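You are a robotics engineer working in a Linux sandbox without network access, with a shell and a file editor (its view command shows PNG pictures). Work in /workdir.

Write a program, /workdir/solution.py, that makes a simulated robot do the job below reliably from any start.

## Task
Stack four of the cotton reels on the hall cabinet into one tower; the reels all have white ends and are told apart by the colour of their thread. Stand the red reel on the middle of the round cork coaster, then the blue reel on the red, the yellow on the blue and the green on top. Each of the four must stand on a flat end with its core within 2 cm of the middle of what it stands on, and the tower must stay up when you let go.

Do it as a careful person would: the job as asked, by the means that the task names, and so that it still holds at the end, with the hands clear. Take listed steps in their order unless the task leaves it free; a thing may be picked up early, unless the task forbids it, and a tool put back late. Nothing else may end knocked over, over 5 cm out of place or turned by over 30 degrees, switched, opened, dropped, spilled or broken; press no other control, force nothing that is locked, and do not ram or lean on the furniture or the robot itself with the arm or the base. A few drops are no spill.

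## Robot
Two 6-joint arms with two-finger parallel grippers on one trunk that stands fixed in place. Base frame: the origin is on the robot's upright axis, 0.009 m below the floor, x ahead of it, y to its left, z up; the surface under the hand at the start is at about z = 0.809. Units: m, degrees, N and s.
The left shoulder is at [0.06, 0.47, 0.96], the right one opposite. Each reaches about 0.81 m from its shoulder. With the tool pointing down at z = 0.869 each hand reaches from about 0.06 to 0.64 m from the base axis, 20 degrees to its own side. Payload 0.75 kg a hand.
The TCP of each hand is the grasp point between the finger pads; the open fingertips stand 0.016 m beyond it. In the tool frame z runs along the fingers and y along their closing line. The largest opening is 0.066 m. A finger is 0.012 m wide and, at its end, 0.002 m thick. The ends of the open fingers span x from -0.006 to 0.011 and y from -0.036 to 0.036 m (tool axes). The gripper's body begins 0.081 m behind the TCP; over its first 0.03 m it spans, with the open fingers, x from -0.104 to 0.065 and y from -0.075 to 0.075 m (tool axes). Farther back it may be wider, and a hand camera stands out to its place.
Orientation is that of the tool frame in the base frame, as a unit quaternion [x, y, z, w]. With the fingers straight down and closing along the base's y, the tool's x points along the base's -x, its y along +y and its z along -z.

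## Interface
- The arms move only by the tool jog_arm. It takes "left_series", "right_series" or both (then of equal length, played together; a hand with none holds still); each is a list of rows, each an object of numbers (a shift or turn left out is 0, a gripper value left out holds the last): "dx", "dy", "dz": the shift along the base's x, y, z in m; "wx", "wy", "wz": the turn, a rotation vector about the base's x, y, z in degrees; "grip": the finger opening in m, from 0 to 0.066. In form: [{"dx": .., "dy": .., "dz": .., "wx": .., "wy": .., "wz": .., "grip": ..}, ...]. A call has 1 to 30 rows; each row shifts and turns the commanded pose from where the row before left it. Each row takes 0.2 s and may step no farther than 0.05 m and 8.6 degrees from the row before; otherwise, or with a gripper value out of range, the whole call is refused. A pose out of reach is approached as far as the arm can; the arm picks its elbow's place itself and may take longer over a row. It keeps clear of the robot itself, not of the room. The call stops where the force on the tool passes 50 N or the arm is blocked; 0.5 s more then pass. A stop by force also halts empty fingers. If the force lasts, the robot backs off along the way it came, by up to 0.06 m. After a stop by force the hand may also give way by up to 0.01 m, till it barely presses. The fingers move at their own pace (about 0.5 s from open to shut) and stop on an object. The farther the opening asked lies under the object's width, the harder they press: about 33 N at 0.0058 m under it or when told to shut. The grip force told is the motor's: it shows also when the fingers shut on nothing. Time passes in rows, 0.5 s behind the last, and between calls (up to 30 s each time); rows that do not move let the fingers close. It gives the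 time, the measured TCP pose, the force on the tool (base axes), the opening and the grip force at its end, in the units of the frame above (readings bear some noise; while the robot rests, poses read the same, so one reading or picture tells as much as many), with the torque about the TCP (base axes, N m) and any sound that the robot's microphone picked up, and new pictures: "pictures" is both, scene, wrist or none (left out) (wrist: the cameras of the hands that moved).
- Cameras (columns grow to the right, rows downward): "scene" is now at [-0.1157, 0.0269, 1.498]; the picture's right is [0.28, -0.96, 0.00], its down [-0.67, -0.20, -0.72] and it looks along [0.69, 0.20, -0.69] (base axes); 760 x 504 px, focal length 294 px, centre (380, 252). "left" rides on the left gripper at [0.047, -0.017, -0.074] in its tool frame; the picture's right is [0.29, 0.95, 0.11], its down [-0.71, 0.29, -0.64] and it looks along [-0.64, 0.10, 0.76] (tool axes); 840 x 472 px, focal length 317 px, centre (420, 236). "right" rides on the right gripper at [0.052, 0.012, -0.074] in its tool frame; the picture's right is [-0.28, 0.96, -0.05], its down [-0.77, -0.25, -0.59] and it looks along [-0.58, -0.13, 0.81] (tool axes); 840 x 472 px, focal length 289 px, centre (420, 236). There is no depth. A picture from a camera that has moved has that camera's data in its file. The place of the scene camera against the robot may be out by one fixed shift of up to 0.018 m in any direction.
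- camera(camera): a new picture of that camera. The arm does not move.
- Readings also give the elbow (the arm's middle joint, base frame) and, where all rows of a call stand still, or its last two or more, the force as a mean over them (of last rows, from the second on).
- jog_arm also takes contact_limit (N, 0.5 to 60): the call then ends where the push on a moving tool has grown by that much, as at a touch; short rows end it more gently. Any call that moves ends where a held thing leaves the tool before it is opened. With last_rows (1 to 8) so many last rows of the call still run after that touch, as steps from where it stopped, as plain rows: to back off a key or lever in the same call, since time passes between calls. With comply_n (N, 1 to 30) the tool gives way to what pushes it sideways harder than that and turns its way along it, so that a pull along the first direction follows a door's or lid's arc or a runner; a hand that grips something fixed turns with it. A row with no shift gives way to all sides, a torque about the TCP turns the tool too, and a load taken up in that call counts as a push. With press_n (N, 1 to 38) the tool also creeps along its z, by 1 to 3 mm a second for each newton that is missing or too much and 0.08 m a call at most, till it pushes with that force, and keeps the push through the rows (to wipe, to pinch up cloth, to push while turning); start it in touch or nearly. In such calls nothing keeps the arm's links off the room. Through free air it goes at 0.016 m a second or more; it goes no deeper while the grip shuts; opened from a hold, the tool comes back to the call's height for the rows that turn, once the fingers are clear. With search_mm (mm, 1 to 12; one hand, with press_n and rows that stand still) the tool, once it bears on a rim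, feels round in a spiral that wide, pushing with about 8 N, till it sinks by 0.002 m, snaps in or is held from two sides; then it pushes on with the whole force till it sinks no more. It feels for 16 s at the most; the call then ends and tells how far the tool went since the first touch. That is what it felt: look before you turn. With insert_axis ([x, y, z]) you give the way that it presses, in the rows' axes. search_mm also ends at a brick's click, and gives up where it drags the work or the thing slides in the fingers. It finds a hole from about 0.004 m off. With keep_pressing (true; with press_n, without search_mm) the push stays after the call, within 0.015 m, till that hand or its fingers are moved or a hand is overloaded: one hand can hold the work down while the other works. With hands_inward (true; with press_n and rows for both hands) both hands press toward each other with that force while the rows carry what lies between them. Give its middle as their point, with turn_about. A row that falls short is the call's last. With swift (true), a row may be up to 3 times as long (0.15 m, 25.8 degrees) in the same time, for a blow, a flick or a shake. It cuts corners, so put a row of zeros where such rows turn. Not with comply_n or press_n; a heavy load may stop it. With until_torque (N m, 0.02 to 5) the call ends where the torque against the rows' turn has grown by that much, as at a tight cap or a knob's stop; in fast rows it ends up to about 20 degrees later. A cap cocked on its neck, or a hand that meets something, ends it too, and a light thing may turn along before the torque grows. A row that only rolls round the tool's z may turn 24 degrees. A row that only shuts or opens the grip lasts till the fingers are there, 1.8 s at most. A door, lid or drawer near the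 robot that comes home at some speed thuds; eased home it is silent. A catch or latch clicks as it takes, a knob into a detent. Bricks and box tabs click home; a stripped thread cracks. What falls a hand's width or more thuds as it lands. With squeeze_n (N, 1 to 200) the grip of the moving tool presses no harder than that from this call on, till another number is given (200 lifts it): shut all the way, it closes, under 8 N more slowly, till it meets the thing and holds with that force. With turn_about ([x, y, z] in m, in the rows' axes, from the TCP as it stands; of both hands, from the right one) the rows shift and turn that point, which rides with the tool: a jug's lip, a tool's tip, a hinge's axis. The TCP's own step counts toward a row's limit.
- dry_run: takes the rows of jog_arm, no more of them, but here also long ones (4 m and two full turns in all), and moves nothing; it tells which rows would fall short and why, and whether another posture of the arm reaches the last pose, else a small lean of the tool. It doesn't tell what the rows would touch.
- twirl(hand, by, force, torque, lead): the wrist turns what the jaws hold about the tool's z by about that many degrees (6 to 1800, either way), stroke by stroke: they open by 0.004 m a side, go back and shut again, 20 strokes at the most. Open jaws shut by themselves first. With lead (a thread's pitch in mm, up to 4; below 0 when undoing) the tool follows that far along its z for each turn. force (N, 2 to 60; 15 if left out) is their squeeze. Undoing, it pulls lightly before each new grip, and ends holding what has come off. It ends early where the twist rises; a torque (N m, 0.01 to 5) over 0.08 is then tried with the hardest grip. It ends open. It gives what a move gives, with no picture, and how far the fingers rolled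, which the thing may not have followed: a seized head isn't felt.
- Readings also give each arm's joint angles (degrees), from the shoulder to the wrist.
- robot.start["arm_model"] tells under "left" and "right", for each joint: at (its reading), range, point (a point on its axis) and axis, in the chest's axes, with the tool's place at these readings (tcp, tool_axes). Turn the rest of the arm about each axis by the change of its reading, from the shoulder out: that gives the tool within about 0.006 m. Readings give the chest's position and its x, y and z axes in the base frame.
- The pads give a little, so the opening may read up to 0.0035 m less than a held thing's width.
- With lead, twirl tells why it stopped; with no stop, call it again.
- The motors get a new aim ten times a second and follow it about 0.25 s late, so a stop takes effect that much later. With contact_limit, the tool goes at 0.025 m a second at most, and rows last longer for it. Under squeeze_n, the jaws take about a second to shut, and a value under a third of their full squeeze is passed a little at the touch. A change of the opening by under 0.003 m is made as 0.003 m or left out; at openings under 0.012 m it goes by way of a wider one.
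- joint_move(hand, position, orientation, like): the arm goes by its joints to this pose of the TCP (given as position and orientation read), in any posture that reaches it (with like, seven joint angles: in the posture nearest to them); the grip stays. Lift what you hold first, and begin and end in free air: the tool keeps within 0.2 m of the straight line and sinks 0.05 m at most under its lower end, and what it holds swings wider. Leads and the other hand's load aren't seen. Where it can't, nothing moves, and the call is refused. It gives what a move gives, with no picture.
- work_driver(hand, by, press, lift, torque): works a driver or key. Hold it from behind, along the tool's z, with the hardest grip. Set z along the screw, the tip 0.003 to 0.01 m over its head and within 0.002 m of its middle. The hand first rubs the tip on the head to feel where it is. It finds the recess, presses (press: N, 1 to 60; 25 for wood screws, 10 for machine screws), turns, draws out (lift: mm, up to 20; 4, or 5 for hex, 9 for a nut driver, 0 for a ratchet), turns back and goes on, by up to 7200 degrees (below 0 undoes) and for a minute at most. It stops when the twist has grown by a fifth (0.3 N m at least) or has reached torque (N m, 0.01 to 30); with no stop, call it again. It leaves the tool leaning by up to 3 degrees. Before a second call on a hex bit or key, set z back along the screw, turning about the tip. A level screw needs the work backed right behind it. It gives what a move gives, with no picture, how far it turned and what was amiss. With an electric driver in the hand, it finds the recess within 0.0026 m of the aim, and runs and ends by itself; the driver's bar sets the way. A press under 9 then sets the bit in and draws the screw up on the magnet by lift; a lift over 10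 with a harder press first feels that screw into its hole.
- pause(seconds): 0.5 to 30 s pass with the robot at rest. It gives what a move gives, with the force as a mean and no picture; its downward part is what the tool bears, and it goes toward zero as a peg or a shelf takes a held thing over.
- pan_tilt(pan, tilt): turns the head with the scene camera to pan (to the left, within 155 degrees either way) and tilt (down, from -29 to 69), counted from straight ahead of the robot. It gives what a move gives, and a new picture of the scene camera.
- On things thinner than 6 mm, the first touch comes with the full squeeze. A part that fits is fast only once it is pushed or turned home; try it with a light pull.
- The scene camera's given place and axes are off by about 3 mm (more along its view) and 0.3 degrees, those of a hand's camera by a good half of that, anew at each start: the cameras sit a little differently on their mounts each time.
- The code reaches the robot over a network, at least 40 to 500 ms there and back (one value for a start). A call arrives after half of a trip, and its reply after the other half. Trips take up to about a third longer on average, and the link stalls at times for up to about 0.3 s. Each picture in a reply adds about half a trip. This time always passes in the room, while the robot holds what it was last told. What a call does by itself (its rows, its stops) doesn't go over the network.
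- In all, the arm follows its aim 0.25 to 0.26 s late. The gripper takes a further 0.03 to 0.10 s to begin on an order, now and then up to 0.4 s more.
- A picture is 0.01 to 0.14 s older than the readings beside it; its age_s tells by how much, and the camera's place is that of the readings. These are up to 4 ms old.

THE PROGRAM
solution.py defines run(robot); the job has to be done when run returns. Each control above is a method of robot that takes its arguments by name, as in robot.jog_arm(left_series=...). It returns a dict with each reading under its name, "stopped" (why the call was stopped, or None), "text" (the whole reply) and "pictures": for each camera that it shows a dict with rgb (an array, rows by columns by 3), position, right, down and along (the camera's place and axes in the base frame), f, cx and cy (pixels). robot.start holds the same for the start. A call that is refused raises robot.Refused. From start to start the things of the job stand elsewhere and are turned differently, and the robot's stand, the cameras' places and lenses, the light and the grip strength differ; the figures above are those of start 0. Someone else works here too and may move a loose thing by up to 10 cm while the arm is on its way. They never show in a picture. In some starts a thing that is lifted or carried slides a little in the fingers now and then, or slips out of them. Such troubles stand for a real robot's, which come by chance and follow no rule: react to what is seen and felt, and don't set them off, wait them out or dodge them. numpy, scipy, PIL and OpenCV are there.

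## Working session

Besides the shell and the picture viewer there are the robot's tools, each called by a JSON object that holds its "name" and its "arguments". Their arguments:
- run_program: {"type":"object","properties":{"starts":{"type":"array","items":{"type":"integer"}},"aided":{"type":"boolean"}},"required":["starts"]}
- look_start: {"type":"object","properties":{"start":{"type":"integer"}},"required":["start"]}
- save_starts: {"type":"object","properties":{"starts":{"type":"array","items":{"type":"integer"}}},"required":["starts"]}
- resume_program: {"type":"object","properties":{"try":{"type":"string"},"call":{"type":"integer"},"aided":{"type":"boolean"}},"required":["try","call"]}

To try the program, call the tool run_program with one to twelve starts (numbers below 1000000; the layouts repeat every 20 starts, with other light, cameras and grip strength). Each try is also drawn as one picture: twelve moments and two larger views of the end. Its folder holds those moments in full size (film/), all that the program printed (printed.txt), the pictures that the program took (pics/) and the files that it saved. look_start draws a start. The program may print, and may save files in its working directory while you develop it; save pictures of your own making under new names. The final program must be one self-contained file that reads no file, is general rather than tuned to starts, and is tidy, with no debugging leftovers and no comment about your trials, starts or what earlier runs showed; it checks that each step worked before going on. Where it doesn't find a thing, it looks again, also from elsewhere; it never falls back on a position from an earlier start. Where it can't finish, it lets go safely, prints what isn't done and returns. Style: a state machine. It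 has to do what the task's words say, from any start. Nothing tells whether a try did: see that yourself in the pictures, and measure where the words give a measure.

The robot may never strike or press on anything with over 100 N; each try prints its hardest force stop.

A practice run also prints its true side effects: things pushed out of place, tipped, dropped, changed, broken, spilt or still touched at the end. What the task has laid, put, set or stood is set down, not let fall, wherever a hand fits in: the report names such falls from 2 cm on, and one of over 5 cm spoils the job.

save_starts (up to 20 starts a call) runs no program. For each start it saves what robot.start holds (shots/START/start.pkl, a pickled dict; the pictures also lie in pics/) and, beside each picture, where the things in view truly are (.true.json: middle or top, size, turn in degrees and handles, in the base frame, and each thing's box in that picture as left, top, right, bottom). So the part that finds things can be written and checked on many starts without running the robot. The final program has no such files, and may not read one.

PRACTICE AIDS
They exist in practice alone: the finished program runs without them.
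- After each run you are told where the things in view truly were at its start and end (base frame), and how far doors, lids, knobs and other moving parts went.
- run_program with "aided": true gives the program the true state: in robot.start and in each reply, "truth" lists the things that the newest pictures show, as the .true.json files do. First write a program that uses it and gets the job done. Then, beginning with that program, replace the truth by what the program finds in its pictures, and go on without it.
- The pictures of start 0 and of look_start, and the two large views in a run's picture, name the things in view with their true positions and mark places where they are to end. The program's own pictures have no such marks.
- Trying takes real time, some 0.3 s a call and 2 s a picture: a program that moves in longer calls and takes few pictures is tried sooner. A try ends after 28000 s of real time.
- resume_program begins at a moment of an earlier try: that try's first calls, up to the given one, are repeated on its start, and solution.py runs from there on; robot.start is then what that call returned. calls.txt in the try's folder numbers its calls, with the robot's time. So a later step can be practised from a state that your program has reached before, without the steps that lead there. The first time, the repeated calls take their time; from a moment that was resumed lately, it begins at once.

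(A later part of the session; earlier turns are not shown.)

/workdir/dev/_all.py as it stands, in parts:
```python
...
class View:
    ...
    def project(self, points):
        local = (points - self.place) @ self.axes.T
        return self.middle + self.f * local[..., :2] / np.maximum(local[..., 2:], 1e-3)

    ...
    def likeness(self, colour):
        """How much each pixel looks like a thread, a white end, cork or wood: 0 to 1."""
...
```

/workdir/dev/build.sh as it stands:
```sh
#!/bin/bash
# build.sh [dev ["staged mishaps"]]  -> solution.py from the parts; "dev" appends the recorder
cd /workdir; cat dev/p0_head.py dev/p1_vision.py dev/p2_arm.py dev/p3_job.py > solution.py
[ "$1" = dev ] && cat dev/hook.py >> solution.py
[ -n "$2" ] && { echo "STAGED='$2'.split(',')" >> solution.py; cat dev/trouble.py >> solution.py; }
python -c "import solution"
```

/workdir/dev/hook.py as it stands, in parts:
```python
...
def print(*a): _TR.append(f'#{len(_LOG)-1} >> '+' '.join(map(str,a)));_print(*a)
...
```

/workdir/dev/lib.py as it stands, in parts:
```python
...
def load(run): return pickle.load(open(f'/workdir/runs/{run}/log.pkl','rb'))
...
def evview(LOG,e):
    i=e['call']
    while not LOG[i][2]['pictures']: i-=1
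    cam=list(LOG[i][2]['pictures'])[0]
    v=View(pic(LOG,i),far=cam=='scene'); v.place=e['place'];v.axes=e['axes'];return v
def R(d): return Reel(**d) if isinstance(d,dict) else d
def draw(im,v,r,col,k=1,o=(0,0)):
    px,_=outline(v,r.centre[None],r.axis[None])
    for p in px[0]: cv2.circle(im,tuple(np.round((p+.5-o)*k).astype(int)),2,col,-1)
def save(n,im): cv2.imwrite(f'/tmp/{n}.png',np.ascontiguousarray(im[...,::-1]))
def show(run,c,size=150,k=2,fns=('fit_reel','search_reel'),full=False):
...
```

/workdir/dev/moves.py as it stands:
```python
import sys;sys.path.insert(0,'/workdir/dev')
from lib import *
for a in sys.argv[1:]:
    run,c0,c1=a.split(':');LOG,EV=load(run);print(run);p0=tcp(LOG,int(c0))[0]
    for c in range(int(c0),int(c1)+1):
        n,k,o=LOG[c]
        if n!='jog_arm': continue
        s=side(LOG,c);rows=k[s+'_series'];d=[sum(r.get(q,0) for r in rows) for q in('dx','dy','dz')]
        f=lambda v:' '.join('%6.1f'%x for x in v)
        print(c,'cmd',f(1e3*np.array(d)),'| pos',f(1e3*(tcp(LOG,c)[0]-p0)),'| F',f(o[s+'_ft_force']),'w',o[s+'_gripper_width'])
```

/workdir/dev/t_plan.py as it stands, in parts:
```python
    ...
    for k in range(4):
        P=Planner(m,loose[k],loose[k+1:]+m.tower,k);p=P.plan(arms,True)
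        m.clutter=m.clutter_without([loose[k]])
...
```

```bash
cd /workdir; sed -i 's/m.tower,k);p=/m.tower,k,[]);p=/; s/P.release(p.arm,\(.*\),p.goal)/P.release(p,\1)/' dev/t_plan.py; cat dev/t_plan.py; time python dev/t_plan.py | cut -c1-200
```

```text
import pickle,time,sys,json,types
exec(''.join(open(f'dev/{n}.py').read() for n in('p0_head','p1_vision','p2_arm')))
def yp(arm,p):
    z=p.axes[:,2];y=p.axes[:,1];yaw=np.degrees(np.arctan2(-y[0],y[1]));return '%+d%s(%.1f)'%(round(yaw-arm.heading(p.position)),'n' if p.opening<WIDE else '',p.cost)
for i in range(20):
    s=pickle.load(open(f'shots/{i}/start.pkl','rb'));T=json.load(open(f'shots/{i}/pics/000_scene.true.json'))['things']
    t0=time.time();m=Map(View(s['pictures']['scene'],True));arms=[Arm(types.SimpleNamespace(start=s),h) for h in HANDS]
    co=np.array([t['centre'] for t in T if t['name']=='coaster'][0])+[0,0,.003]
    for a in arms:a.offset=co-m.coaster
    C=np.array([t['centre'] for t in T if 'drawer' not in t['name']]);rad=np.array([max(t['size'])*.65+.02 for t in T if 'size' in t]+[0]*5)[:len(C)]
    m.clutter=m.clutter[(m.view.sample(m.view.rgb.max(2),m.view.project(m.clutter)[None])[0]>45)&(norm(flat(m.clutter[:,None]+co-m.coaster-C))<rad).any(1)]
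    loose=[m.candidates[c][0] for c in ORDER];out=[]
    for k in range(4):
        P=Planner(m,loose[k],loose[k+1:]+m.tower,k,[]);p=P.plan(arms,True)
        m.clutter=m.clutter_without([loose[k]])
        if p is None: out.append('NONE')
        else:
            r=P.release(p,(loose[k].centre-p.grasp.position)@p.grasp.axes,UP@p.grasp.axes)
            out.append(f"{p.arm.side[0]}{'' if p.to_tower else ' RELAY'} p{angle(p.grasp.axes[:,2],-UP):.0f} {yp(p.arm,p.grasp)} {yp(p.arm,r)}")
        m.tower.append(Reel(ORDER[k],m.coaster+UP*(.015+.03*k),UP))
    print(i,' | '.join(out),'%.0fs'%(time.time()-t0))
0 r p30 -15(0.1) +0(0.0) | l p30 +0(0.0) +0(0.3) | r p35 +0(0.3) +0(0.5) | l p35 -15(0.3) +0(0.5) 4s
1 l p30 +0(0.0) +0(0.0) | r p30 +0(0.0) +0(0.3) | l p30 +60(1.5) +0(0.3) | l p25 +15(0.3) +0(0.3) 4s
2 r p25 +0(0.0) +0(0.0) | r p35 +0(0.7) +0(0.5) | r p30 +0(0.1) +0(0.3) | l p25 +15(0.2) +0(0.3) 4s
3 l p30 +0(0.0) +0(0.0) | l p30 +0(0.0) +0(0.3) | l p30 +45(1.0) +0(0.3) | l p25 +0(0.0) +0(0.3) 4s
4 r p30 -15(0.2) +0(0.0) | r p30 +0(0.0) +0(0.3) | l p25 -15(0.3) +0(0.3) | l p25 +0(0.4) +0(0.3) 4s
5 l p30 +0(0.1) +0(0.0) | l p35 +0(0.3) +0(0.5) | l p30 +30(0.6) +0(0.3) | l p30 -15(0.9) +0(0.3) 5s
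6 l p45 +0(3.7) +15(1.6) | r p30 +0(0.2) +0(0.3) | r p30 +0(0.0) +0(0.3) | l p30 +0(0.0) +0(0.3) 5s
7 l p30 +0(0.3) +0(0.0) | r p35 +0(0.3) +0(0.5) | l p25 +0(0.0) +0(0.3) | l p30 +0(0.0) +0(0.3) 4s
8 l p30 +0(0.0) +0(0.0) | l p30 +0(0.0) +0(0.3) | l p30 +45(0.9) +0(0.3) | l p25 +0(0.1) +0(0.3) 4s
9 l p30 +0(0.0) +0(0.0) | r p35 +0(0.3) +0(0.6) | l p25 -45(1.4) +0(0.3) | l p40 +30(1.9) +0(0.9) 4s
10 l p30 +0(0.0) +0(0.0) | l p35 +45(1.1) +15(0.6) | l p30 -30(0.4) +0(0.3) | l p25 +0(0.0) +0(0.3) 4s
11 r p35 -30(0.6) +0(1.0) | r p35 -30(0.6) +0(1.0) | r p35 +0(0.3) +0(1.0) | r p40 +0(1.6) -15(1.0) 4s
12 r p25 -15(0.1) +0(0.0) | r p25 +30(0.9) +0(0.3) | l p30 +30(0.7) +0(0.3) | l p25 +0(0.5) +0(0.3) 5s
13 l p30 +0(0.0) +0(0.0) | l p35 -15n(3.4) +0(0.5) | l p25 +0(0.0) +0(0.3) | l p25 +0(0.1) +0(0.3) 6s
14 l p30 +0(0.0) +0(0.0) | r p35 +0(0.3) +0(1.0) | l p30 +15(0.1) +0(0.3) | l p30 +0(0.0) +0(0.8) 3s
15 l p30 +0(0.0) -15(0.1) | l p30 +0(0.0) -15(0.3) | l p30 +30(0.4) +0(0.5) | l p30 +15(3.3) +0(1.0) 4s
16 l p35 +0(0.3) +0(0.3) | r p35 +15(1.4) +0(0.5) | l p30 +0(0.0) +0(0.3) | l p25 -30(0.9) +0(0.3) 5s
17 l p30 +0(0.0) +0(0.0) | r p30 +0(0.0) +0(0.3) | l p30 +45(0.8) +0(0.3) | l p25 +0(0.5) +0(0.3) 4s
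18 r p25 +0(0.0) +0(0.0) | r p30 +0(0.0) +0(0.3) | r p30 +0(0.0) +0(0.3) | l p30 +0(0.0) +0(0.3) 3s
19 l p35 +15(0.3) +0(0.5) | l p35 +0(0.3) +0(0.5) | r p35 +0(0.3) +0(0.5) | l p35 +15(1.0) +0(0.5) 5s
real	1m27.448s
user	1m26.884s
sys	0m0.226s
```

```bash
cd /workdir; dev/build.sh dev "goal red,lay blue,goal yellow,drop green" && echo ok
```

```text
ok
```

{"name": "run_program", "arguments": {"starts": [340,356,326,314], "aided": true}}

```text
start 340: the program ran to its end; ended at 502 s after 234 calls; force stops 0; side effects: none; picture: runs/016_start340/film.png
truly, at the start (base frame, m): cotton reel middle [0.319, -0.101, 0.824], turned -83.0 degrees; coaster middle [0.417, 0.073, 0.812], turned 86.0 degrees; cotton reel middle [0.373, -0.043, 0.824], turned 151.0 degrees; cotton reel middle [0.293, 0.155, 0.824], turned -167.0 degrees; cotton reel middle [0.52, 0.189, 0.824], turned -76.0 degrees; key bowl middle [0.403, -0.278, 0.824], turned 83.0 degrees; cotton reel middle [0.352, 0.298, 0.824], turned 86.0 degrees; meter key middle [0.411, 0.405, 0.818], turned 66.0 degrees; glue stick middle [0.554, 0.382, 0.857], turned 92.0 degrees; top hall cabinet drawer middle [0.361, 0.077, 0.644], slid to 0.0 (shut 0.0, open 0.208); room thermostat dial middle [0.531, -0.384, 1.339], turned to 60.0 degrees (shut 0.0, open 240.0)
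truly, at the end (base frame, m): cotton reel middle [0.416, 0.075, 0.829], turned -79.0 degrees; coaster middle [0.418, 0.075, 0.811], turned 86.0 degrees; cotton reel middle [0.416, 0.073, 0.859], turned 179.0 degrees; cotton reel middle [0.413, 0.075, 0.889], turned 153.0 degrees; cotton reel middle [0.416, 0.073, 0.919], turned -140.0 degrees; cotton reel middle [0.352, 0.298, 0.824], turned 86.0 degrees; meter key middle [0.411, 0.405, 0.818], turned 66.0 degrees; key bowl middle [0.403, -0.278, 0.824], turned 83.0 degrees; glue stick middle [0.554, 0.382, 0.857], turned 92.0 degrees; room thermostat dial middle [0.531, -0.384, 1.339], turned to 60.0 degrees (shut 0.0, open 240.0)
truly, parts that move: top hall cabinet drawer slides from 0 (shut) to 208 (open) mm: 0 at the start, 0 to 0 on the way, 0 at the end; room thermostat dial turns from 0 (shut) to 240 (open) degrees: 60 at the start, 60 to 60 on the way, 60 at the end; right hall cabinet door turns from 0 (shut) to 108 (open) degrees: 0 at the start, 0 to 0 on the way, 0 at the end
The red reel stands, 1 mm from the middle.
CARRY: staged slip
GRASP: the blue reel has moved
GRASP: the blue reel has moved
The blue reel stands, 2 mm from the middle.
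The yellow reel stands, 2 mm from the middle.
CARRY: staged slip
The green reel stands, 5 mm from the middle.
Done: the tower stands on the coaster, red, blue, yellow, green.

start 356: the program ran to its end; ended at 350 s after 160 calls; force stops 0; side effects: none; picture: runs/016_start356/film.png
truly, at the start (base frame, m): cotton reel middle [0.379, -0.123, 0.81], turned 44.0 degrees; coaster middle [0.493, 0.04, 0.798], turned 89.0 degrees; cotton reel middle [0.535, -0.046, 0.81], turned 136.0 degrees; cotton reel middle [0.364, 0.061, 0.81], turned -72.0 degrees; cotton reel middle [0.454, 0.192, 0.81], turned 128.0 degrees; cotton reel middle [0.421, 0.262, 0.81], turned 89.0 degrees; meter key middle [0.408, 0.339, 0.804], turned 110.0 degrees; key bowl middle [0.471, -0.21, 0.81], turned 34.0 degrees
truly, at the end (base frame, m): cotton reel middle [0.492, 0.044, 0.816], turned 58.0 degrees; coaster middle [0.494, 0.041, 0.798], turned 89.0 degrees; cotton reel middle [0.494, 0.041, 0.846], turned 154.0 degrees; cotton reel middle [0.491, 0.038, 0.876], turned -46.0 degrees; cotton reel middle [0.491, 0.033, 0.906], turned 116.0 degrees; cotton reel middle [0.421, 0.262, 0.81], turned 89.0 degrees; meter key middle [0.408, 0.339, 0.804], turned 110.0 degrees; key bowl middle [0.474, -0.216, 0.81], turned 32.0 degrees; room thermostat dial middle [0.625, -0.413, 1.325], turned to 60.0 degrees (shut 0.0, open 240.0)
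truly, parts that move: room thermostat dial turns from 0 (shut) to 240 (open) degrees: 60 at the start, 60 to 60 on the way, 60 at the end; top hall cabinet drawer slides from 0 (shut) to 208 (open) mm: 0 at the start, 0 to 0 on the way, 0 at the end; right hall cabinet door turns from 0 (shut) to 108 (open) degrees: 0 at the start, 0 to 0 on the way, 0 at the end; middle hall cabinet drawer slides from 0 (shut) to 208 (open) mm: 0 at the start, 0 to 0 on the way, 0 at the end; left hall cabinet door turns from 0 (shut) to 108 (open) degrees: 0 at the start, 0 to 0 on the way, 0 at the end
The red reel stands, 1 mm from the middle.
CARRY: staged slip
The blue reel stands, 5 mm from the middle.
The yellow reel stands, 3 mm from the middle.
CARRY: staged slip
The green reel stands, 5 mm from the middle.
Done: the tower stands on the coaster, red, blue, yellow, green.

start 326: the program ran to its end; ended at 401 s after 168 calls; force stops 0; side effects: none; picture: runs/016_start326/film.png
truly, at the start (base frame, m): cotton reel middle [0.368, -0.173, 0.818], turned -137.0 degrees; coaster middle [0.411, 0.0, 0.806], turned -88.0 degrees; cotton reel middle [0.433, -0.12, 0.818], turned -135.0 degrees; cotton reel middle [0.252, 0.059, 0.818], turned 129.0 degrees; cotton reel middle [0.447, 0.164, 0.818], turned -153.0 degrees; key bowl middle [0.363, -0.294, 0.818], turned 86.0 degrees; cotton reel middle [0.307, 0.225, 0.818], turned 89.0 degrees; meter key middle [0.328, 0.373, 0.812], turned 142.0 degrees; top hall cabinet drawer middle [0.327, 0.005, 0.638], slid to 0.0 (shut 0.0, open 0.208)
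truly, at the end (base frame, m): cotton reel middle [0.411, 0.0, 0.824], turned -172.0 degrees; coaster middle [0.413, 0.002, 0.806], turned -88.0 degrees; cotton reel middle [0.41, 0.002, 0.854], turned 110.0 degrees; cotton reel middle [0.411, 0.001, 0.884], turned 141.0 degrees; cotton reel middle [0.409, 0.0, 0.914], turned -167.0 degrees; meter key middle [0.328, 0.373, 0.812], turned 142.0 degrees; cotton reel middle [0.307, 0.225, 0.818], turned 89.0 degrees; key bowl middle [0.363, -0.294, 0.818], turned 86.0 degrees; room thermostat dial middle [0.519, -0.447, 1.333], turned to 60.0 degrees (shut 0.0, open 240.0)
truly, parts that move: top hall cabinet drawer slides from 0 (shut) to 208 (open) mm: 0 at the start, 0 to 0 on the way, 0 at the end; room thermostat dial turns from 0 (shut) to 240 (open) degrees: 60 at the start, 60 to 60 on the way, 60 at the end; right hall cabinet door turns from 0 (shut) to 108 (open) degrees: 0 at the start, 0 to 0 on the way, 0 at the end; middle hall cabinet drawer slides from 0 (shut) to 208 (open) mm: 0 at the start, 0 to 0 on the way, 0 at the end
The red reel stands, 2 mm from the middle.
CARRY: staged slip
The blue reel stands, 2 mm from the middle.
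The yellow reel stands, 3 mm from the middle.
CARRY: staged slip
The green reel stands, 1 mm from the middle.
Done: the tower stands on the coaster, red, blue, yellow, green.

start 314: the program ran to its end; ended at 417 s after 186 calls; force stops 0; side effects: none; picture: runs/016_start314/film.png
truly, at the start (base frame, m): cotton reel middle [0.304, -0.115, 0.823], turned -106.0 degrees; coaster middle [0.521, 0.024, 0.81], turned 159.0 degrees; cotton reel middle [0.511, -0.07, 0.823], turned -165.0 degrees; cotton reel middle [0.299, 0.074, 0.823], turned -70.0 degrees; cotton reel middle [0.403, 0.128, 0.823], turned -60.0 degrees; cotton reel middle [0.362, 0.251, 0.823], turned 88.0 degrees; key bowl middle [0.425, -0.341, 0.822], turned 52.0 degrees; meter key middle [0.401, 0.385, 0.816], turned 162.0 degrees; top hall cabinet drawer middle [0.378, 0.03, 0.643], slid to 0.0 (shut 0.0, open 0.208); room thermostat dial middle [0.562, -0.426, 1.338], turned to 60.0 degrees (shut 0.0, open 240.0)
truly, at the end (base frame, m): cotton reel middle [0.524, 0.019, 0.828], turned -85.0 degrees; coaster middle [0.522, 0.024, 0.81], turned 159.0 degrees; cotton reel middle [0.525, 0.018, 0.858], turned -172.0 degrees; cotton reel middle [0.525, 0.017, 0.888], turned -56.0 degrees; cotton reel middle [0.526, 0.015, 0.918], turned -29.0 degrees; cotton reel middle [0.362, 0.251, 0.823], turned 88.0 degrees; meter key middle [0.401, 0.385, 0.816], turned 162.0 degrees; key bowl middle [0.425, -0.341, 0.822], turned 52.0 degrees; room thermostat dial middle [0.562, -0.426, 1.338], turned to 60.0 degrees (shut 0.0, open 240.0)
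truly, parts that move: top hall cabinet drawer slides from 0 (shut) to 208 (open) mm: 0 at the start, 0 to 0 on the way, 0 at the end; room thermostat dial turns from 0 (shut) to 240 (open) degrees: 60 at the start, 60 to 60 on the way, 60 at the end; right hall cabinet door turns from 0 (shut) to 108 (open) degrees: 0 at the start, 0 to 0 on the way, 0 at the end
The red reel stands, 8 mm from the middle.
CARRY: staged slip
The blue reel stands, 2 mm from the middle.
CHECK: the yellow reel does not stand where it was set
The yellow reel stands, 1 mm from the middle.
CARRY: staged slip
The green reel stands, 3 mm from the middle.
Done: the tower stands on the coaster, red, blue, yellow, green.
```

```bash
cd /workdir; grep -v "see_held\|see_rest\|see_standing" runs/016_start356/trace.txt | cut -c1-170 | sed -n 1,50p; python - <<'E'
import sys;sys.path.insert(0,'/workdir/dev')
from lib import *
LOG,EV=load('016_start356');p=None
for c,l in enumerate(LOG):
    for t in l[2].get('truth') or []:
        if t['name']=='key bowl' and t['centre']!=p: p=t['centre'];print(c,p)
E
```

```text
#3 draw_map: coaster [482.7 38.1 806.0] tower [] red [371.6 -125.5 815.0] s0.67 lean 0.0; blue [529.3 -48.5 815.0] s0.66 lean 0.0; yellow [356.2 57.7 815.0] s0.70 lean 0.
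#3 ***** staged goal red
shift [51.2 15.4 0.0]
#3 plan: SIGHT red left pitch 35 swivel 0 open 0.066 cost 0.3 tower True stand True
#5 sight: PLAN red [383.5 -122.4 810.8] s0.86 lean 0.0 offset [11.9 3.2 -4.2] tilt 3.5 err [4.5 0.6 0.8] tilt 0
#5 plan: SIGHT red left pitch 35 swivel 0 open 0.066 cost 0.3 tower True stand True
#6 sight: GRASP red [382.9 -121.5 811.6] s0.88 lean 0.0 offset [11.3 4.1 -3.4] tilt 3.3 err [3.9 1.5 1.6] tilt 0
#11 grasp: LIFT
#15 carry: REFIND pitch 35 swivel 0 open 0.066 cost 0.3 rest-goal [0.0 0.0 0.0]
#19 draw_map: coaster [482.9 38.1 806.0] tower [] red [416.8 338.5 815.0] s0.34 lean 90.0; blue [528.0 -48.4 815.0] s0.65 lean 0.0; yellow [356.1 57.9 815.0] s0.71 lean 0
#19 refind: CARRY
#21 carry: STACK pitch 35 swivel 0 open 0.066 cost 0.3 rest-goal [0.6 4.9 0.0]
#29 touch_down: lead -11.1
#30 stack: RELEASE
#33 release: CHECK
#34 >> The red reel stands, 1 mm from the middle.
#38 draw_map: coaster [483.4 38.1 806.0] tower [0.61] blue [528.0 -48.4 815.0] s0.67 lean 0.0; yellow [356.1 57.9 815.0] s0.71 lean 0.0; green [448.3 190.1 815.0] s0.63 l
#38 plan: SIGHT blue right pitch 30 swivel 15 open 0.066 cost 0.7 tower True stand True
#40 sight: PLAN blue [530.0 -38.4 803.7] s0.72 lean 0.0 offset [2.0 10.0 -11.3] tilt 3.1 err [-5.0 7.6 -6.3] tilt 0
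#40 plan: SIGHT blue right pitch 35 swivel 15 open 0.066 cost 1.6 tower True stand True
#41 sight: GRASP blue [529.2 -34.9 805.0] s0.76 lean 0.0 offset [1.2 13.5 -10.0] tilt 2.7 err [-5.8 11.1 -5.0] tilt 0
#46 grasp: LIFT
#47 ***** staged lay blue
#50 >> CARRY: staged slip
#51 recover: WITHDRAW
#55 draw_map: coaster [483.1 38.1 806.0] tower [0.62] blue [423.5 -145.5 815.0] s0.72 lean 0.0; yellow [356.1 57.9 815.0] s0.71 lean 0.0; green [448.3 189.1 815.0] s0.64 
#55 plan: SIGHT blue left pitch 45 swivel -15 open 0.066 cost 4.5 tower True stand True
#57 sight: GRASP blue [440.0 -139.7 811.6] s0.74 lean 0.0 offset [16.5 5.8 -3.4] tilt 3.6 err [9.0 4.3 1.6] tilt 0
#62 grasp: LIFT
#66 carry: STACK pitch 46 swivel -15 open 0.066 cost 2.2 rest-goal [-3.0 5.6 -1.6]
#75 touch_down: lead -8.7
#76 stack: RELEASE
#79 release: CHECK
#80 >> The blue reel stands, 5 mm from the middle.
#84 draw_map: coaster [482.9 37.9 806.0] tower [0.6, 0.62] yellow [356.1 57.9 815.0] s0.71 lean 0.0; green [447.1 189.0 815.0] s0.64 lean 0.0
#84 ***** staged goal yellow
shift [37.8 -17.5 0.0]
#84 plan: SIGHT yellow left pitch 35 swivel -15 open 0.066 cost 0.3 tower True stand True
#86 sight: GRASP yellow [372.5 61.1 812.7] s0.84 lean 0.0 offset [16.4 3.2 -2.3] tilt 1.7 err [8.5 0.1 2.7] tilt 0
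#91 grasp: LIFT
#95 carry: REFIND pitch 36 swivel 0 open 0.066 cost 1.3 rest-goal [0.0 0.0 0.0]
#98 draw_map: coaster [482.9 38.1 806.0] tower [0.6, 0.62] yellow [360.6 315.6 815.0] s0.35 lean 0.0
#98 refind: CARRY
#101 carry: STACK pitch 36 swivel 0 open 0.066 cost 0.9 rest-goal [-8.4 0.2 0.3]
#107 touch_down: lead -2.7
#108 stack: RELEASE
#111 release: CHECK
#112 >> The yellow reel stands, 3 mm from the middle.
#116 draw_map: coaster [483.2 38.2 806.0] tower [0.62, 0.48, 0.74] green [448.3 189.1 815.0] s0.64 lean 0.0
#116 plan: SIGHT green left pitch 25 swivel -30 open 0.066 cost 0.9 tower True stand True
0 [0.471, -0.21, 0.81]
60 [0.472, -0.212, 0.81]
61 [0.474, -0.216, 0.81]
```

```bash
cd /workdir; awk '/staged lay/{f=1} f{print} /blue reel stands/{exit}' runs/016_start340/trace.txt | grep -v "see_held\|see_rest" | cut -c1-170
```

```text
#46 ***** staged lay blue
#49 >> CARRY: staged slip
#50 recover: WITHDRAW
#54 draw_map: coaster [420.8 67.4 806.0] tower [0.7] blue [331.0 25.7 815.0] s0.67 lean 90.0; yellow [294.9 148.8 815.0] s0.77 lean 0.0; green [526.8 183.3 815.0] s0.66 l
#54 plan: SIGHT blue left pitch 28 swivel -17 open 0.066 cost 0.1 tower False stand False
#57 sight: GRASP blue [324.7 36.4 817.7] s0.44 lean 88.5 offset [-6.3 10.7 2.7] tilt 2.5 err [-3.3 1.4 -5.3] tilt 90
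#58 see_standing: tool [-12.2 4.0 63.3] s0.36 lean 88.9 lead 0 err [-1.9 -0.1 -3.0] tilt 90
#59 see_standing: tool [-1.7 1.3 35.8] s0.34 lean 89.0 lead 2 err [-1.4 -0.4 -2.0] tilt 90
#60 >> GRASP: the blue reel has moved
#62 recover: WITHDRAW
#66 draw_map: coaster [420.8 67.5 806.0] tower [0.7] blue [330.8 25.8 815.0] s0.67 lean 90.0; yellow [294.9 148.8 815.0] s0.77 lean 0.0; green [526.8 183.3 815.0] s0.66 l
#66 plan: SIGHT blue left pitch 28 swivel -17 open 0.066 cost 0.1 tower False stand False
#68 sight: GRASP blue [324.7 36.0 818.0] s0.41 lean 88.7 offset [-6.1 10.2 3.0] tilt 2.5 err [-3.3 1.0 -5.0] tilt 90
#69 see_standing: tool [-8.2 3.3 63.6] s0.38 lean 89.0 lead -0 err [-1.9 -0.0 -2.8] tilt 90
#70 >> GRASP: the blue reel has moved
#72 recover: WITHDRAW
#76 draw_map: coaster [420.8 67.6 806.0] tower [0.7] blue [330.8 25.8 815.0] s0.67 lean 90.0; yellow [294.9 148.8 815.0] s0.77 lean 0.0; green [526.8 183.3 815.0] s0.67 l
#76 plan: SIGHT blue right pitch 28 swivel 44 open 0.066 cost 0.8 tower False stand False
#78 sight: GRASP blue [332.0 32.0 822.2] s0.55 lean 89.4 offset [1.2 6.2 7.2] tilt 3.0 err [4.0 -3.0 -0.8] tilt 90
#79 see_standing: tool [-6.3 -0.7 65.0] s0.50 lean 91.7 lead 1 err [3.5 -3.9 -0.5] tilt 90
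#80 see_standing: tool [-1.5 0.0 36.9] s0.44 lean 91.5 lead 1 err [2.9 -4.0 0.4] tilt 90
#81 see_standing: tool [0.6 -0.0 20.6] s0.44 lean 91.6 lead -0 err [2.7 -4.5 0.5] tilt 90
#82 see_standing: tool [0.4 -1.1 13.3] s0.43 lean 91.6 lead -1 err [2.7 -4.5 0.8] tilt 90
#83 grasp: LIFT
#87 carry: PUT_DOWN pitch 28 swivel 5 open 0.066 cost 0.0 rest-goal [0.0 -0.0 0.0]
#96 touch_down: lead -10.8
#99 release: WITHDRAW
#103 draw_map: coaster [420.8 67.7 806.0] tower [0.7] blue [321.7 -98.2 815.0] s0.73 lean 90.0; yellow [294.9 148.8 815.0] s0.77 lean 0.0; green [526.8 183.3 815.0] s0.66
#103 plan: SIGHT blue right pitch -14 swivel 5 open 0.066 cost 1.0 tower False stand True
#105 sight: GRASP blue [319.7 -93.0 820.7] s0.73 lean 91.4 offset [-2.0 5.2 5.7] tilt 3.0 err [1.7 -6.0 -3.3] tilt 90
#106 see_standing: tool [1.2 0.5 62.8] s0.71 lean 91.3 lead -5 err [-0.8 -4.5 -0.1] tilt 90
#107 see_standing: tool [-0.6 0.8 36.3] s0.75 lean 90.8 lead -5 err [-0.8 -3.7 0.2] tilt 90
#108 see_standing: tool [-0.7 0.6 21.6] s0.82 lean 90.6 lead -7 err [-0.8 -3.6 -0.1] tilt 90
#109 see_standing: tool [-0.5 0.8 11.1] s0.83 lean 90.5 lead -6 err [-0.7 -3.3 0.0] tilt 90
#110 grasp: LIFT
#114 carry: PUT_DOWN pitch 50 swivel -30 open 0.066 cost 8.1 rest-goal [0.0 -0.0 0.0]
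#123 touch_down: lead -9.2
#126 release: WITHDRAW
#130 draw_map: coaster [420.7 67.6 806.0] tower [0.7] blue [303.6 -105.1 815.0] s0.65 lean 0.0; yellow [296.1 149.0 815.0] s0.77 lean 0.0; green [526.8 183.3 815.0] s0.66
#130 plan: SIGHT blue left pitch 30 swivel 0 open 0.066 cost 0.0 tower True stand True
#132 sight: GRASP blue [297.4 -93.8 816.6] s0.63 lean 0.0 offset [-6.3 11.3 1.6] tilt 2.9
#133 see_standing: tool [3.0 3.1 62.2] s0.68 lean 0.0 lead 1
#134 see_standing: tool [4.5 -0.1 31.7] s0.79 lean 0.6 lead 3
#135 see_standing: tool [2.4 -0.6 15.9] s0.81 lean 0.9 lead 3
#136 see_standing: tool [5.2 -0.5 9.2] s0.83 lean 1.0 lead 4
#137 grasp: LIFT
#141 carry: STACK pitch 31 swivel 0 open 0.066 cost 0.5 rest-goal [0.5 -4.2 -0.2]
#148 touch_down: lead -1.7
#149 stack: RELEASE
#152 release: CHECK
#153 >> The blue reel stands, 2 mm from the middle.
```

```bash
cd /workdir; awk '/carry: STACK/{f=1} f{print} /red reel stands/{exit}' runs/016_start314/trace.txt | cut -c1-150; awk '/staged goal yellow/{f=1} f{print} /yellow reel stands/{exit}' runs/016_start314/trace.txt | grep -v see_standing | cut -c1-150 | head -42
```

```text
#21 carry: STACK pitch 29 swivel 0 open 0.066 cost 0.0 rest-goal [5.3 6.2 0.0]
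#22 see_held: tool [4.9 0.3 9.0] s0.72 lean 0.1 w 0.0255 lead -0 err [0.2 -11.6 2.4] tilt 2
#22 see_rest: True miss [0.7 -2.1 -22.4] err [-0.1 -8.7 3.0] tilt 0
#23 see_held: tool [5.1 0.5 9.1] s0.70 lean 0.2 w 0.0255 lead 1 err [0.4 -11.6 3.0] tilt 2
#23 see_rest: True miss [-0.8 -1.6 -8.9] err [-0.3 -9.2 3.0] tilt 0
#24 see_held: tool [4.9 0.1 9.1] s0.71 lean 0.5 w 0.0255 lead 2 err [-0.2 -11.4 2.3] tilt 1
#24 see_rest: True miss [0.4 -1.5 -3.3] err [0.2 -9.9 3.0] tilt 0
#26 touch_down: lead -2.4
#27 see_held: tool [5.2 0.2 9.2] s0.71 lean 0.1 w 0.0255 lead -2 err [-0.6 -11.0 2.8] tilt 2
#27 see_rest: True miss [-1.5 -0.1 -3.7] err [-1.1 -9.1 3.0] tilt 0
#27 stack: RELEASE
#30 release: CHECK
#31 see_rest: True miss [-3.2 7.7 0.0] err [-0.3 -9.3 3.2] tilt 0
#31 >> The red reel stands, 8 mm from the middle.
#81 ***** staged goal yellow
shift [-34.7 13.1 0.0]
#81 plan: SIGHT yellow left pitch 25 swivel 0 open 0.066 cost 0.0 tower True stand True
#83 sight: GRASP yellow [295.7 59.3 822.6] s0.73 lean 0.0 offset [5.8 -17.9 7.6] tilt 3.6 err [-3.3 -14.7 -0.4] tilt 0
#88 grasp: LIFT
#89 see_held: tool [6.4 0.6 10.9] s0.76 lean 0.8 w 0.0255 lead 13 err [-1.6 -14.8 1.3] tilt 1
#92 see_held: tool [6.9 0.5 10.2] s0.62 lean 1.5 w 0.0252 lead -6 err [0.9 -11.7 2.4] tilt 1
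#92 carry: REFIND pitch 26 swivel 0 open 0.066 cost 0.3 rest-goal [0.0 0.0 0.0]
#95 draw_map: coaster [513.0 28.3 806.0] tower [0.74, 0.72] yellow [354.4 256.1 815.0] s0.37 lean 0.0; green [395.7 131.9 815.0] s0.78 lean 0.0
#95 refind: CARRY
#98 see_held: tool [6.9 0.4 10.2] s0.58 lean 0.5 w 0.0252 lead -4 err [1.2 -11.2 2.7] tilt 1
#98 carry: STACK pitch 28 swivel 0 open 0.066 cost 3.0 rest-goal [3.6 0.9 2.1]
#99 see_held: tool [6.9 0.1 10.3] s0.59 lean 0.6 w 0.0252 lead 2 err [2.0 -11.9 1.5] tilt 3
#99 see_rest: True miss [0.0 0.8 -15.6] err [0.0 -11.1 3.9] tilt 0
#100 see_held: tool [7.2 0.4 10.3] s0.58 lean 0.3 w 0.0252 lead -1 err [2.5 -11.5 1.1] tilt 3
#100 see_rest: True miss [-1.4 0.8 -10.2] err [0.1 -10.7 3.9] tilt 0
#101 see_held: tool [7.0 0.5 10.2] s0.59 lean 1.1 w 0.0252 lead 7 err [2.1 -11.9 1.1] tilt 3
#101 see_rest: True miss [-1.1 -0.2 2.8] err [-1.0 -10.0 4.9] tilt 0
#102 see_held: tool [7.0 0.5 10.2] s0.58 lean 1.1 w 0.0252 lead 7 err [2.1 -11.9 1.1] tilt 3
#102 see_rest: True miss [-1.1 -0.2 2.8] err [-1.0 -10.1 4.9] tilt 0
#102 stack: RELEASE
#105 release: CHECK
#106 see_rest: False miss [0.4 -1.4 0.0] err [-1.0 -10.1 2.4] tilt 0
#106 >> CHECK: the yellow reel does not stand where it was set
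#108 recover: WITHDRAW
#112 draw_map: coaster [512.6 28.4 806.0] tower [0.74, 0.63, 0.63] green [395.6 131.9 815.0] s0.75 lean 0.0
#112 plan: SIGHT yellow left pitch 35 swivel 0 open 0.066 cost 0.6 tower True stand True
#114 sight: GRASP yellow [525.1 8.4 889.5] s0.47 lean 0.0 offset [8.0 -17.0 8.5] tilt 3.0 err [2.1 -12.6 1.5] tilt 0
#119 grasp: LIFT
#120 see_held: tool [7.9 0.3 7.8] s0.59 lean 0.7 w 0.0248 lead 29 err [-0.6 -11.3 4.3] tilt 1
#123 see_held: tool [7.9 -0.1 7.9] s0.61 lean 0.3 w 0.0248 lead 3 err [0.1 -11.7 3.6] tilt 0
#123 carry: STACK pitch 35 swivel 0 open 0.066 cost 0.6 rest-goal [-4.1 1.5 -0.4]
#124 see_held: tool [7.8 0.1 7.8] s0.61 lean 0.8 w 0.0248 lead 2 err [-1.0 -11.8 4.6] tilt 1
#124 see_rest: True miss [3.4 -4.1 -20.5] err [-1.6 -10.9 4.1] tilt 0
#125 see_held: tool [7.9 0.0 7.8] s0.62 lean 0.8 w 0.0248 lead 1 err [-1.7 -12.1 4.4] tilt 1
#125 see_rest: True miss [0.2 -0.1 -10.3] err [-1.5 -11.2 4.1] tilt 0
#126 see_held: tool [8.0 0.3 7.8] s0.62 lean 0.5 w 0.0248 lead -3 err [-1.3 -12.5 4.4] tilt 2
#126 see_rest: True miss [-0.8 1.2 -8.4] err [-1.1 -11.3 4.1] tilt 0
#127 see_held: tool [7.8 0.2 7.7] s0.61 lean 0.3 w 0.0248 lead -6 err [-0.8 -12.5 4.2] tilt 2
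#127 see_rest: True miss [-1.4 2.1 -7.1] err [-1.2 -11.4 4.1] tilt 0
#128 see_held: tool [7.8 0.4 7.7] s0.64 lean 1.1 w 0.0248 lead -2 err [-0.9 -12.6 4.6] tilt 1
#128 see_rest: True miss [-0.4 1.0 -0.5] err [-1.3 -11.7 4.1] tilt 0
```

```bash
cd /workdir; python dev/moves.py 016_start314:23:32 016_start314:99:107; python - <<'E'
import sys;sys.path.insert(0,'/workdir/dev')
from lib import *
L=load('016_start314')
for e in L[1]:
    if e['call'] in(101,102,106) and e['r']: print(e['call'],e['by'],e['r']['colour'],round(e['r']['score'],2),e['r']['centre'])
save('w',np.vstack([np.hstack([show(L,c,size=220,k=2) for c in cs]) for cs in((27,31),(102,106))]))
E
```

```text
016_start314
23 cmd    0.7   -2.1  -12.3 | pos    0.0    0.0    0.0 | F  -13.7   14.0    2.5 w 0.0255
24 cmd   -0.8   -1.6   -4.9 | pos   -0.5   -0.5   -5.8 | F  -15.5   16.3    2.7 w 0.0255
25 cmd    0.0    0.0   -1.1 | pos   -0.5   -0.5   -5.8 | F  -15.2   16.8    2.6 w 0.0255
26 cmd    0.0    0.0   -2.0 | pos    0.2   -1.3   -5.0 | F   -8.5    9.7    3.7 w 0.0255
27 cmd    0.0    0.0    0.0 | pos    0.2   -1.3   -5.0 | F   -8.0    8.8    4.2 w 0.0255
28 cmd    1.3   -1.3   10.4 | pos    1.0   -2.8   -4.3 | F   -1.3    1.4    0.3 w 0.0255
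29 cmd    0.0    0.0    0.0 | pos    1.3   -3.1   -3.8 | F    3.0   -1.8    2.1 w 0.0374
30 cmd    0.0    0.0    0.0 | pos    0.9   -2.6   -3.9 | F   -4.2    4.2    1.5 w 0.0655
31 cmd    0.0    0.0    0.0 | pos    0.9   -2.6   -3.9 | F   -3.7    4.3    1.8 w 0.0655
32 cmd    2.0   -2.0   51.5 | pos    1.9   -3.9   25.9 | F   -0.5    1.2   -9.2 w 0.0655
016_start314
99 cmd   21.2  -13.7  -34.8 | pos    0.0    0.0    0.0 | F  -24.3   25.3   -5.2 w 0.0252
100 cmd    0.0    0.8   -8.5 | pos    1.4    0.1   -5.2 | F    8.3   -8.4    6.5 w 0.0252
101 cmd   -1.4    0.8   -5.6 | pos   -0.1    1.7  -18.4 | F   14.4  -15.0    5.3 w 0.0252
102 cmd    0.0    0.0    0.0 | pos   -0.1    1.7  -18.4 | F   14.7  -14.9    5.8 w 0.0252
103 cmd    0.1   -0.1    1.5 | pos   -0.4    1.9  -18.5 | F  -12.9   13.0   -2.7 w 0.0252
104 cmd    0.0    0.0    0.0 | pos   -0.1    2.1  -18.4 | F    2.0   -3.5    0.4 w 0.0385
105 cmd    0.0    0.0    0.0 | pos   -0.1    2.4  -18.4 | F    6.5   -6.0    1.3 w 0.0659
106 cmd    0.0    0.0    0.0 | pos   -0.1    2.4  -18.4 | F    5.5   -5.0    1.5 w 0.0659
107 cmd    0.0    0.0    0.0 | pos   -0.1    2.4  -18.4 | F    5.5   -6.4    2.8 w 0.0659
101 track_held_reel yellow 0.59 [0.5261 0.0081 0.8901]
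101 see_rest blue 0.31 [0.525  0.008  0.8629]
102 track_held_reel yellow 0.58 [0.5261 0.0081 0.8901]
102 see_rest blue 0.31 [0.525  0.0079 0.8629]
106 check yellow 0.58 [0.5246 0.0094 0.8904]
106 see_rest blue 0.24 [0.5259 0.0076 0.8604]
```

View /tmp/w.png

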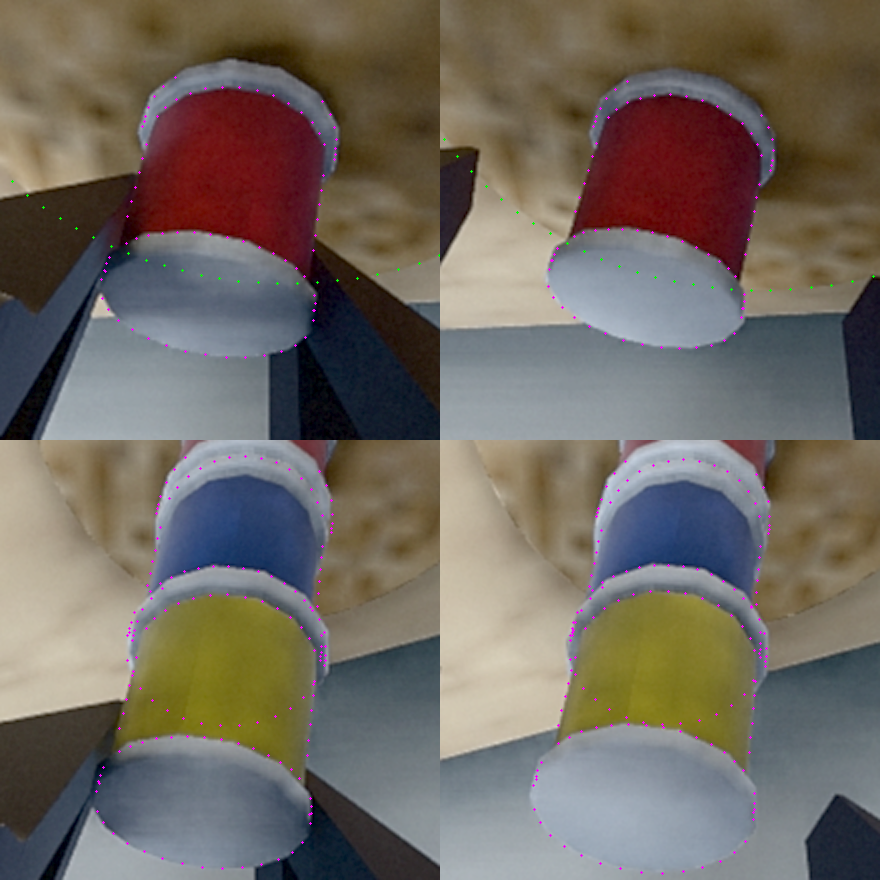

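```bash
cd /workdir; python - <<'E'
import sys;sys.path.insert(0,'/workdir/dev')
from lib import *
L=load('016_start314');ims=[]
for c in (98,99,102):
    e=[e for e in L[1] if e['call']==c and e['by'] in('see_rest','carry')][-1];v=evview(L[0],e);r=R(e['r'])
    o=(v.project(r.centre)-[75,75]).astype(int);k=3
    a=cv2.resize(v.rgb.astype(np.uint8)[o[1]:o[1]+150,o[0]:o[0]+150],None,fx=k,fy=k)
    b=np.dstack([v.likeness('white'),v.likeness('white')*0,v.likeness('blue')]);b=cv2.resize((255*b).astype(np.uint8)[o[1]:o[1]+150,o[0]:o[0]+150],None,fx=k,fy=k)
    draw(a,v,r,(255,0,0),k,o);draw(b,v,r,(0,255,0),k,o);ims.append(np.vstack([a,b]));print(c,r,e['a'][0])
save('w',np.hstack(ims))
E
```

```text
Traceback (most recent call last):
  File "<stdin>", line 7, in <module>
cv2.error: OpenCV(4.12.0) /io/opencv/modules/imgproc/src/resize.cpp:4208: error: (-215:Assertion failed) !ssize.empty() in function 'resize'
```

View /tmp/w.png

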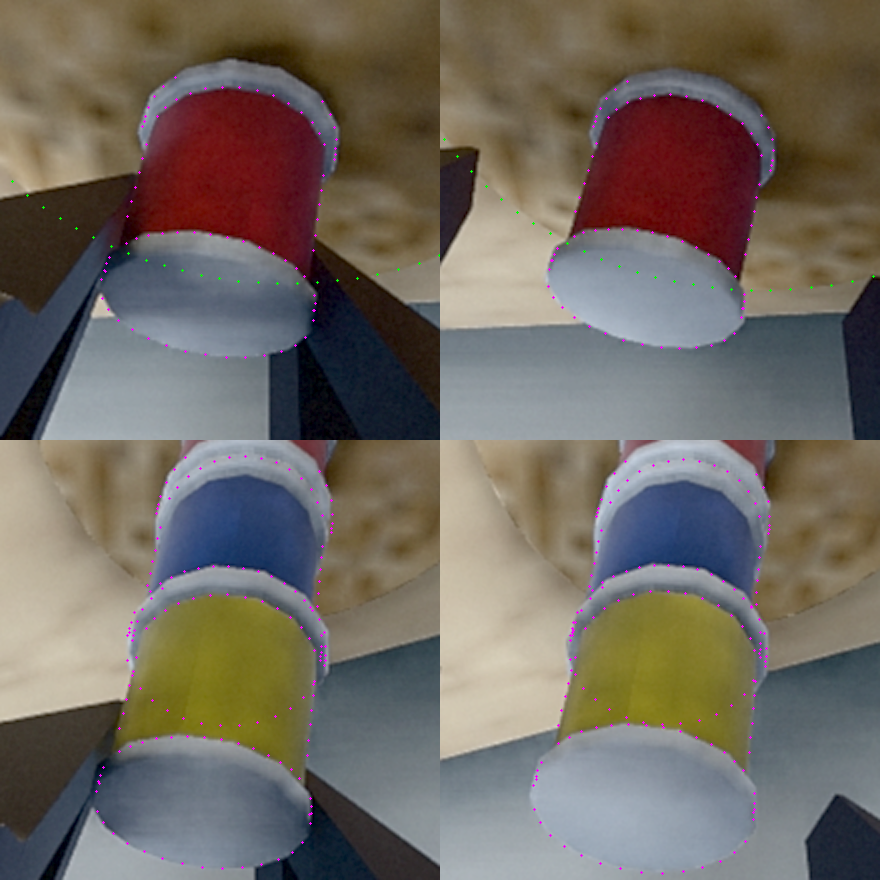

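```bash
cd /workdir; cat > /tmp/z.py <<'E'
import sys;sys.path.insert(0,'/workdir/dev')
from lib import *
L=load('016_start314');ims=[]
for c in (98,99,102):
    e=[e for e in L[1] if e['call']==c and e['by'] in('see_rest','carry')][-1];v=evview(L[0],e);r=R(e['r'])
    o=np.maximum((v.project(r.centre)-[75,75]).astype(int),0);k=3
    a=cv2.resize(v.rgb.astype(np.uint8)[o[1]:o[1]+150,o[0]:o[0]+150],None,fx=k,fy=k)
    b=np.dstack([v.likeness('white'),v.likeness('white')*0,v.likeness('blue')]);b=cv2.resize((255*b).astype(np.uint8)[o[1]:o[1]+150,o[0]:o[0]+150],None,fx=k,fy=k)
    draw(a,v,r,(255,0,0),k,o);draw(b,v,r,(0,255,0),k,o);ims.append(np.vstack([a,b]));print(c,r,e['a'][0])
save('w',np.hstack(ims))
E
python /tmp/z.py
```

```text
98 Reel(colour='blue', centre=array([0.5243, 0.0105, 0.8634]), axis=array([ 0.0314, -0.0473,  0.9984]), score=np.float64(0.36696058041698293), sharpness=np.float64(1.2790807416443775)) {'colour': 'blue', 'centre': array([0.5248, 0.0044, 0.8609]), 'axis': array([0., 0., 1.]), 'score': 0.0, 'sharpness': 0.0}
99 Reel(colour='blue', centre=array([0.526 , 0.0069, 0.8629]), axis=array([0.0035, 0.0051, 1.    ]), score=np.float64(0.5107426600808845), sharpness=np.float64(1.4801522597427876)) {'colour': 'blue', 'centre': array([0.5284, 0.0052, 0.8629]), 'axis': array([0., 0., 1.]), 'score': 0.0, 'sharpness': 0.0}
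102 Reel(colour='blue', centre=array([0.525 , 0.0079, 0.8629]), axis=array([ 0.0156, -0.0027,  0.9999]), score=np.float64(0.30828591095411967), sharpness=np.float64(1.1511839100862444)) {'colour': 'blue', 'centre': array([0.525 , 0.008 , 0.8629]), 'axis': array([0., 0., 1.]), 'score': 0.0, 'sharpness': 0.0}
```

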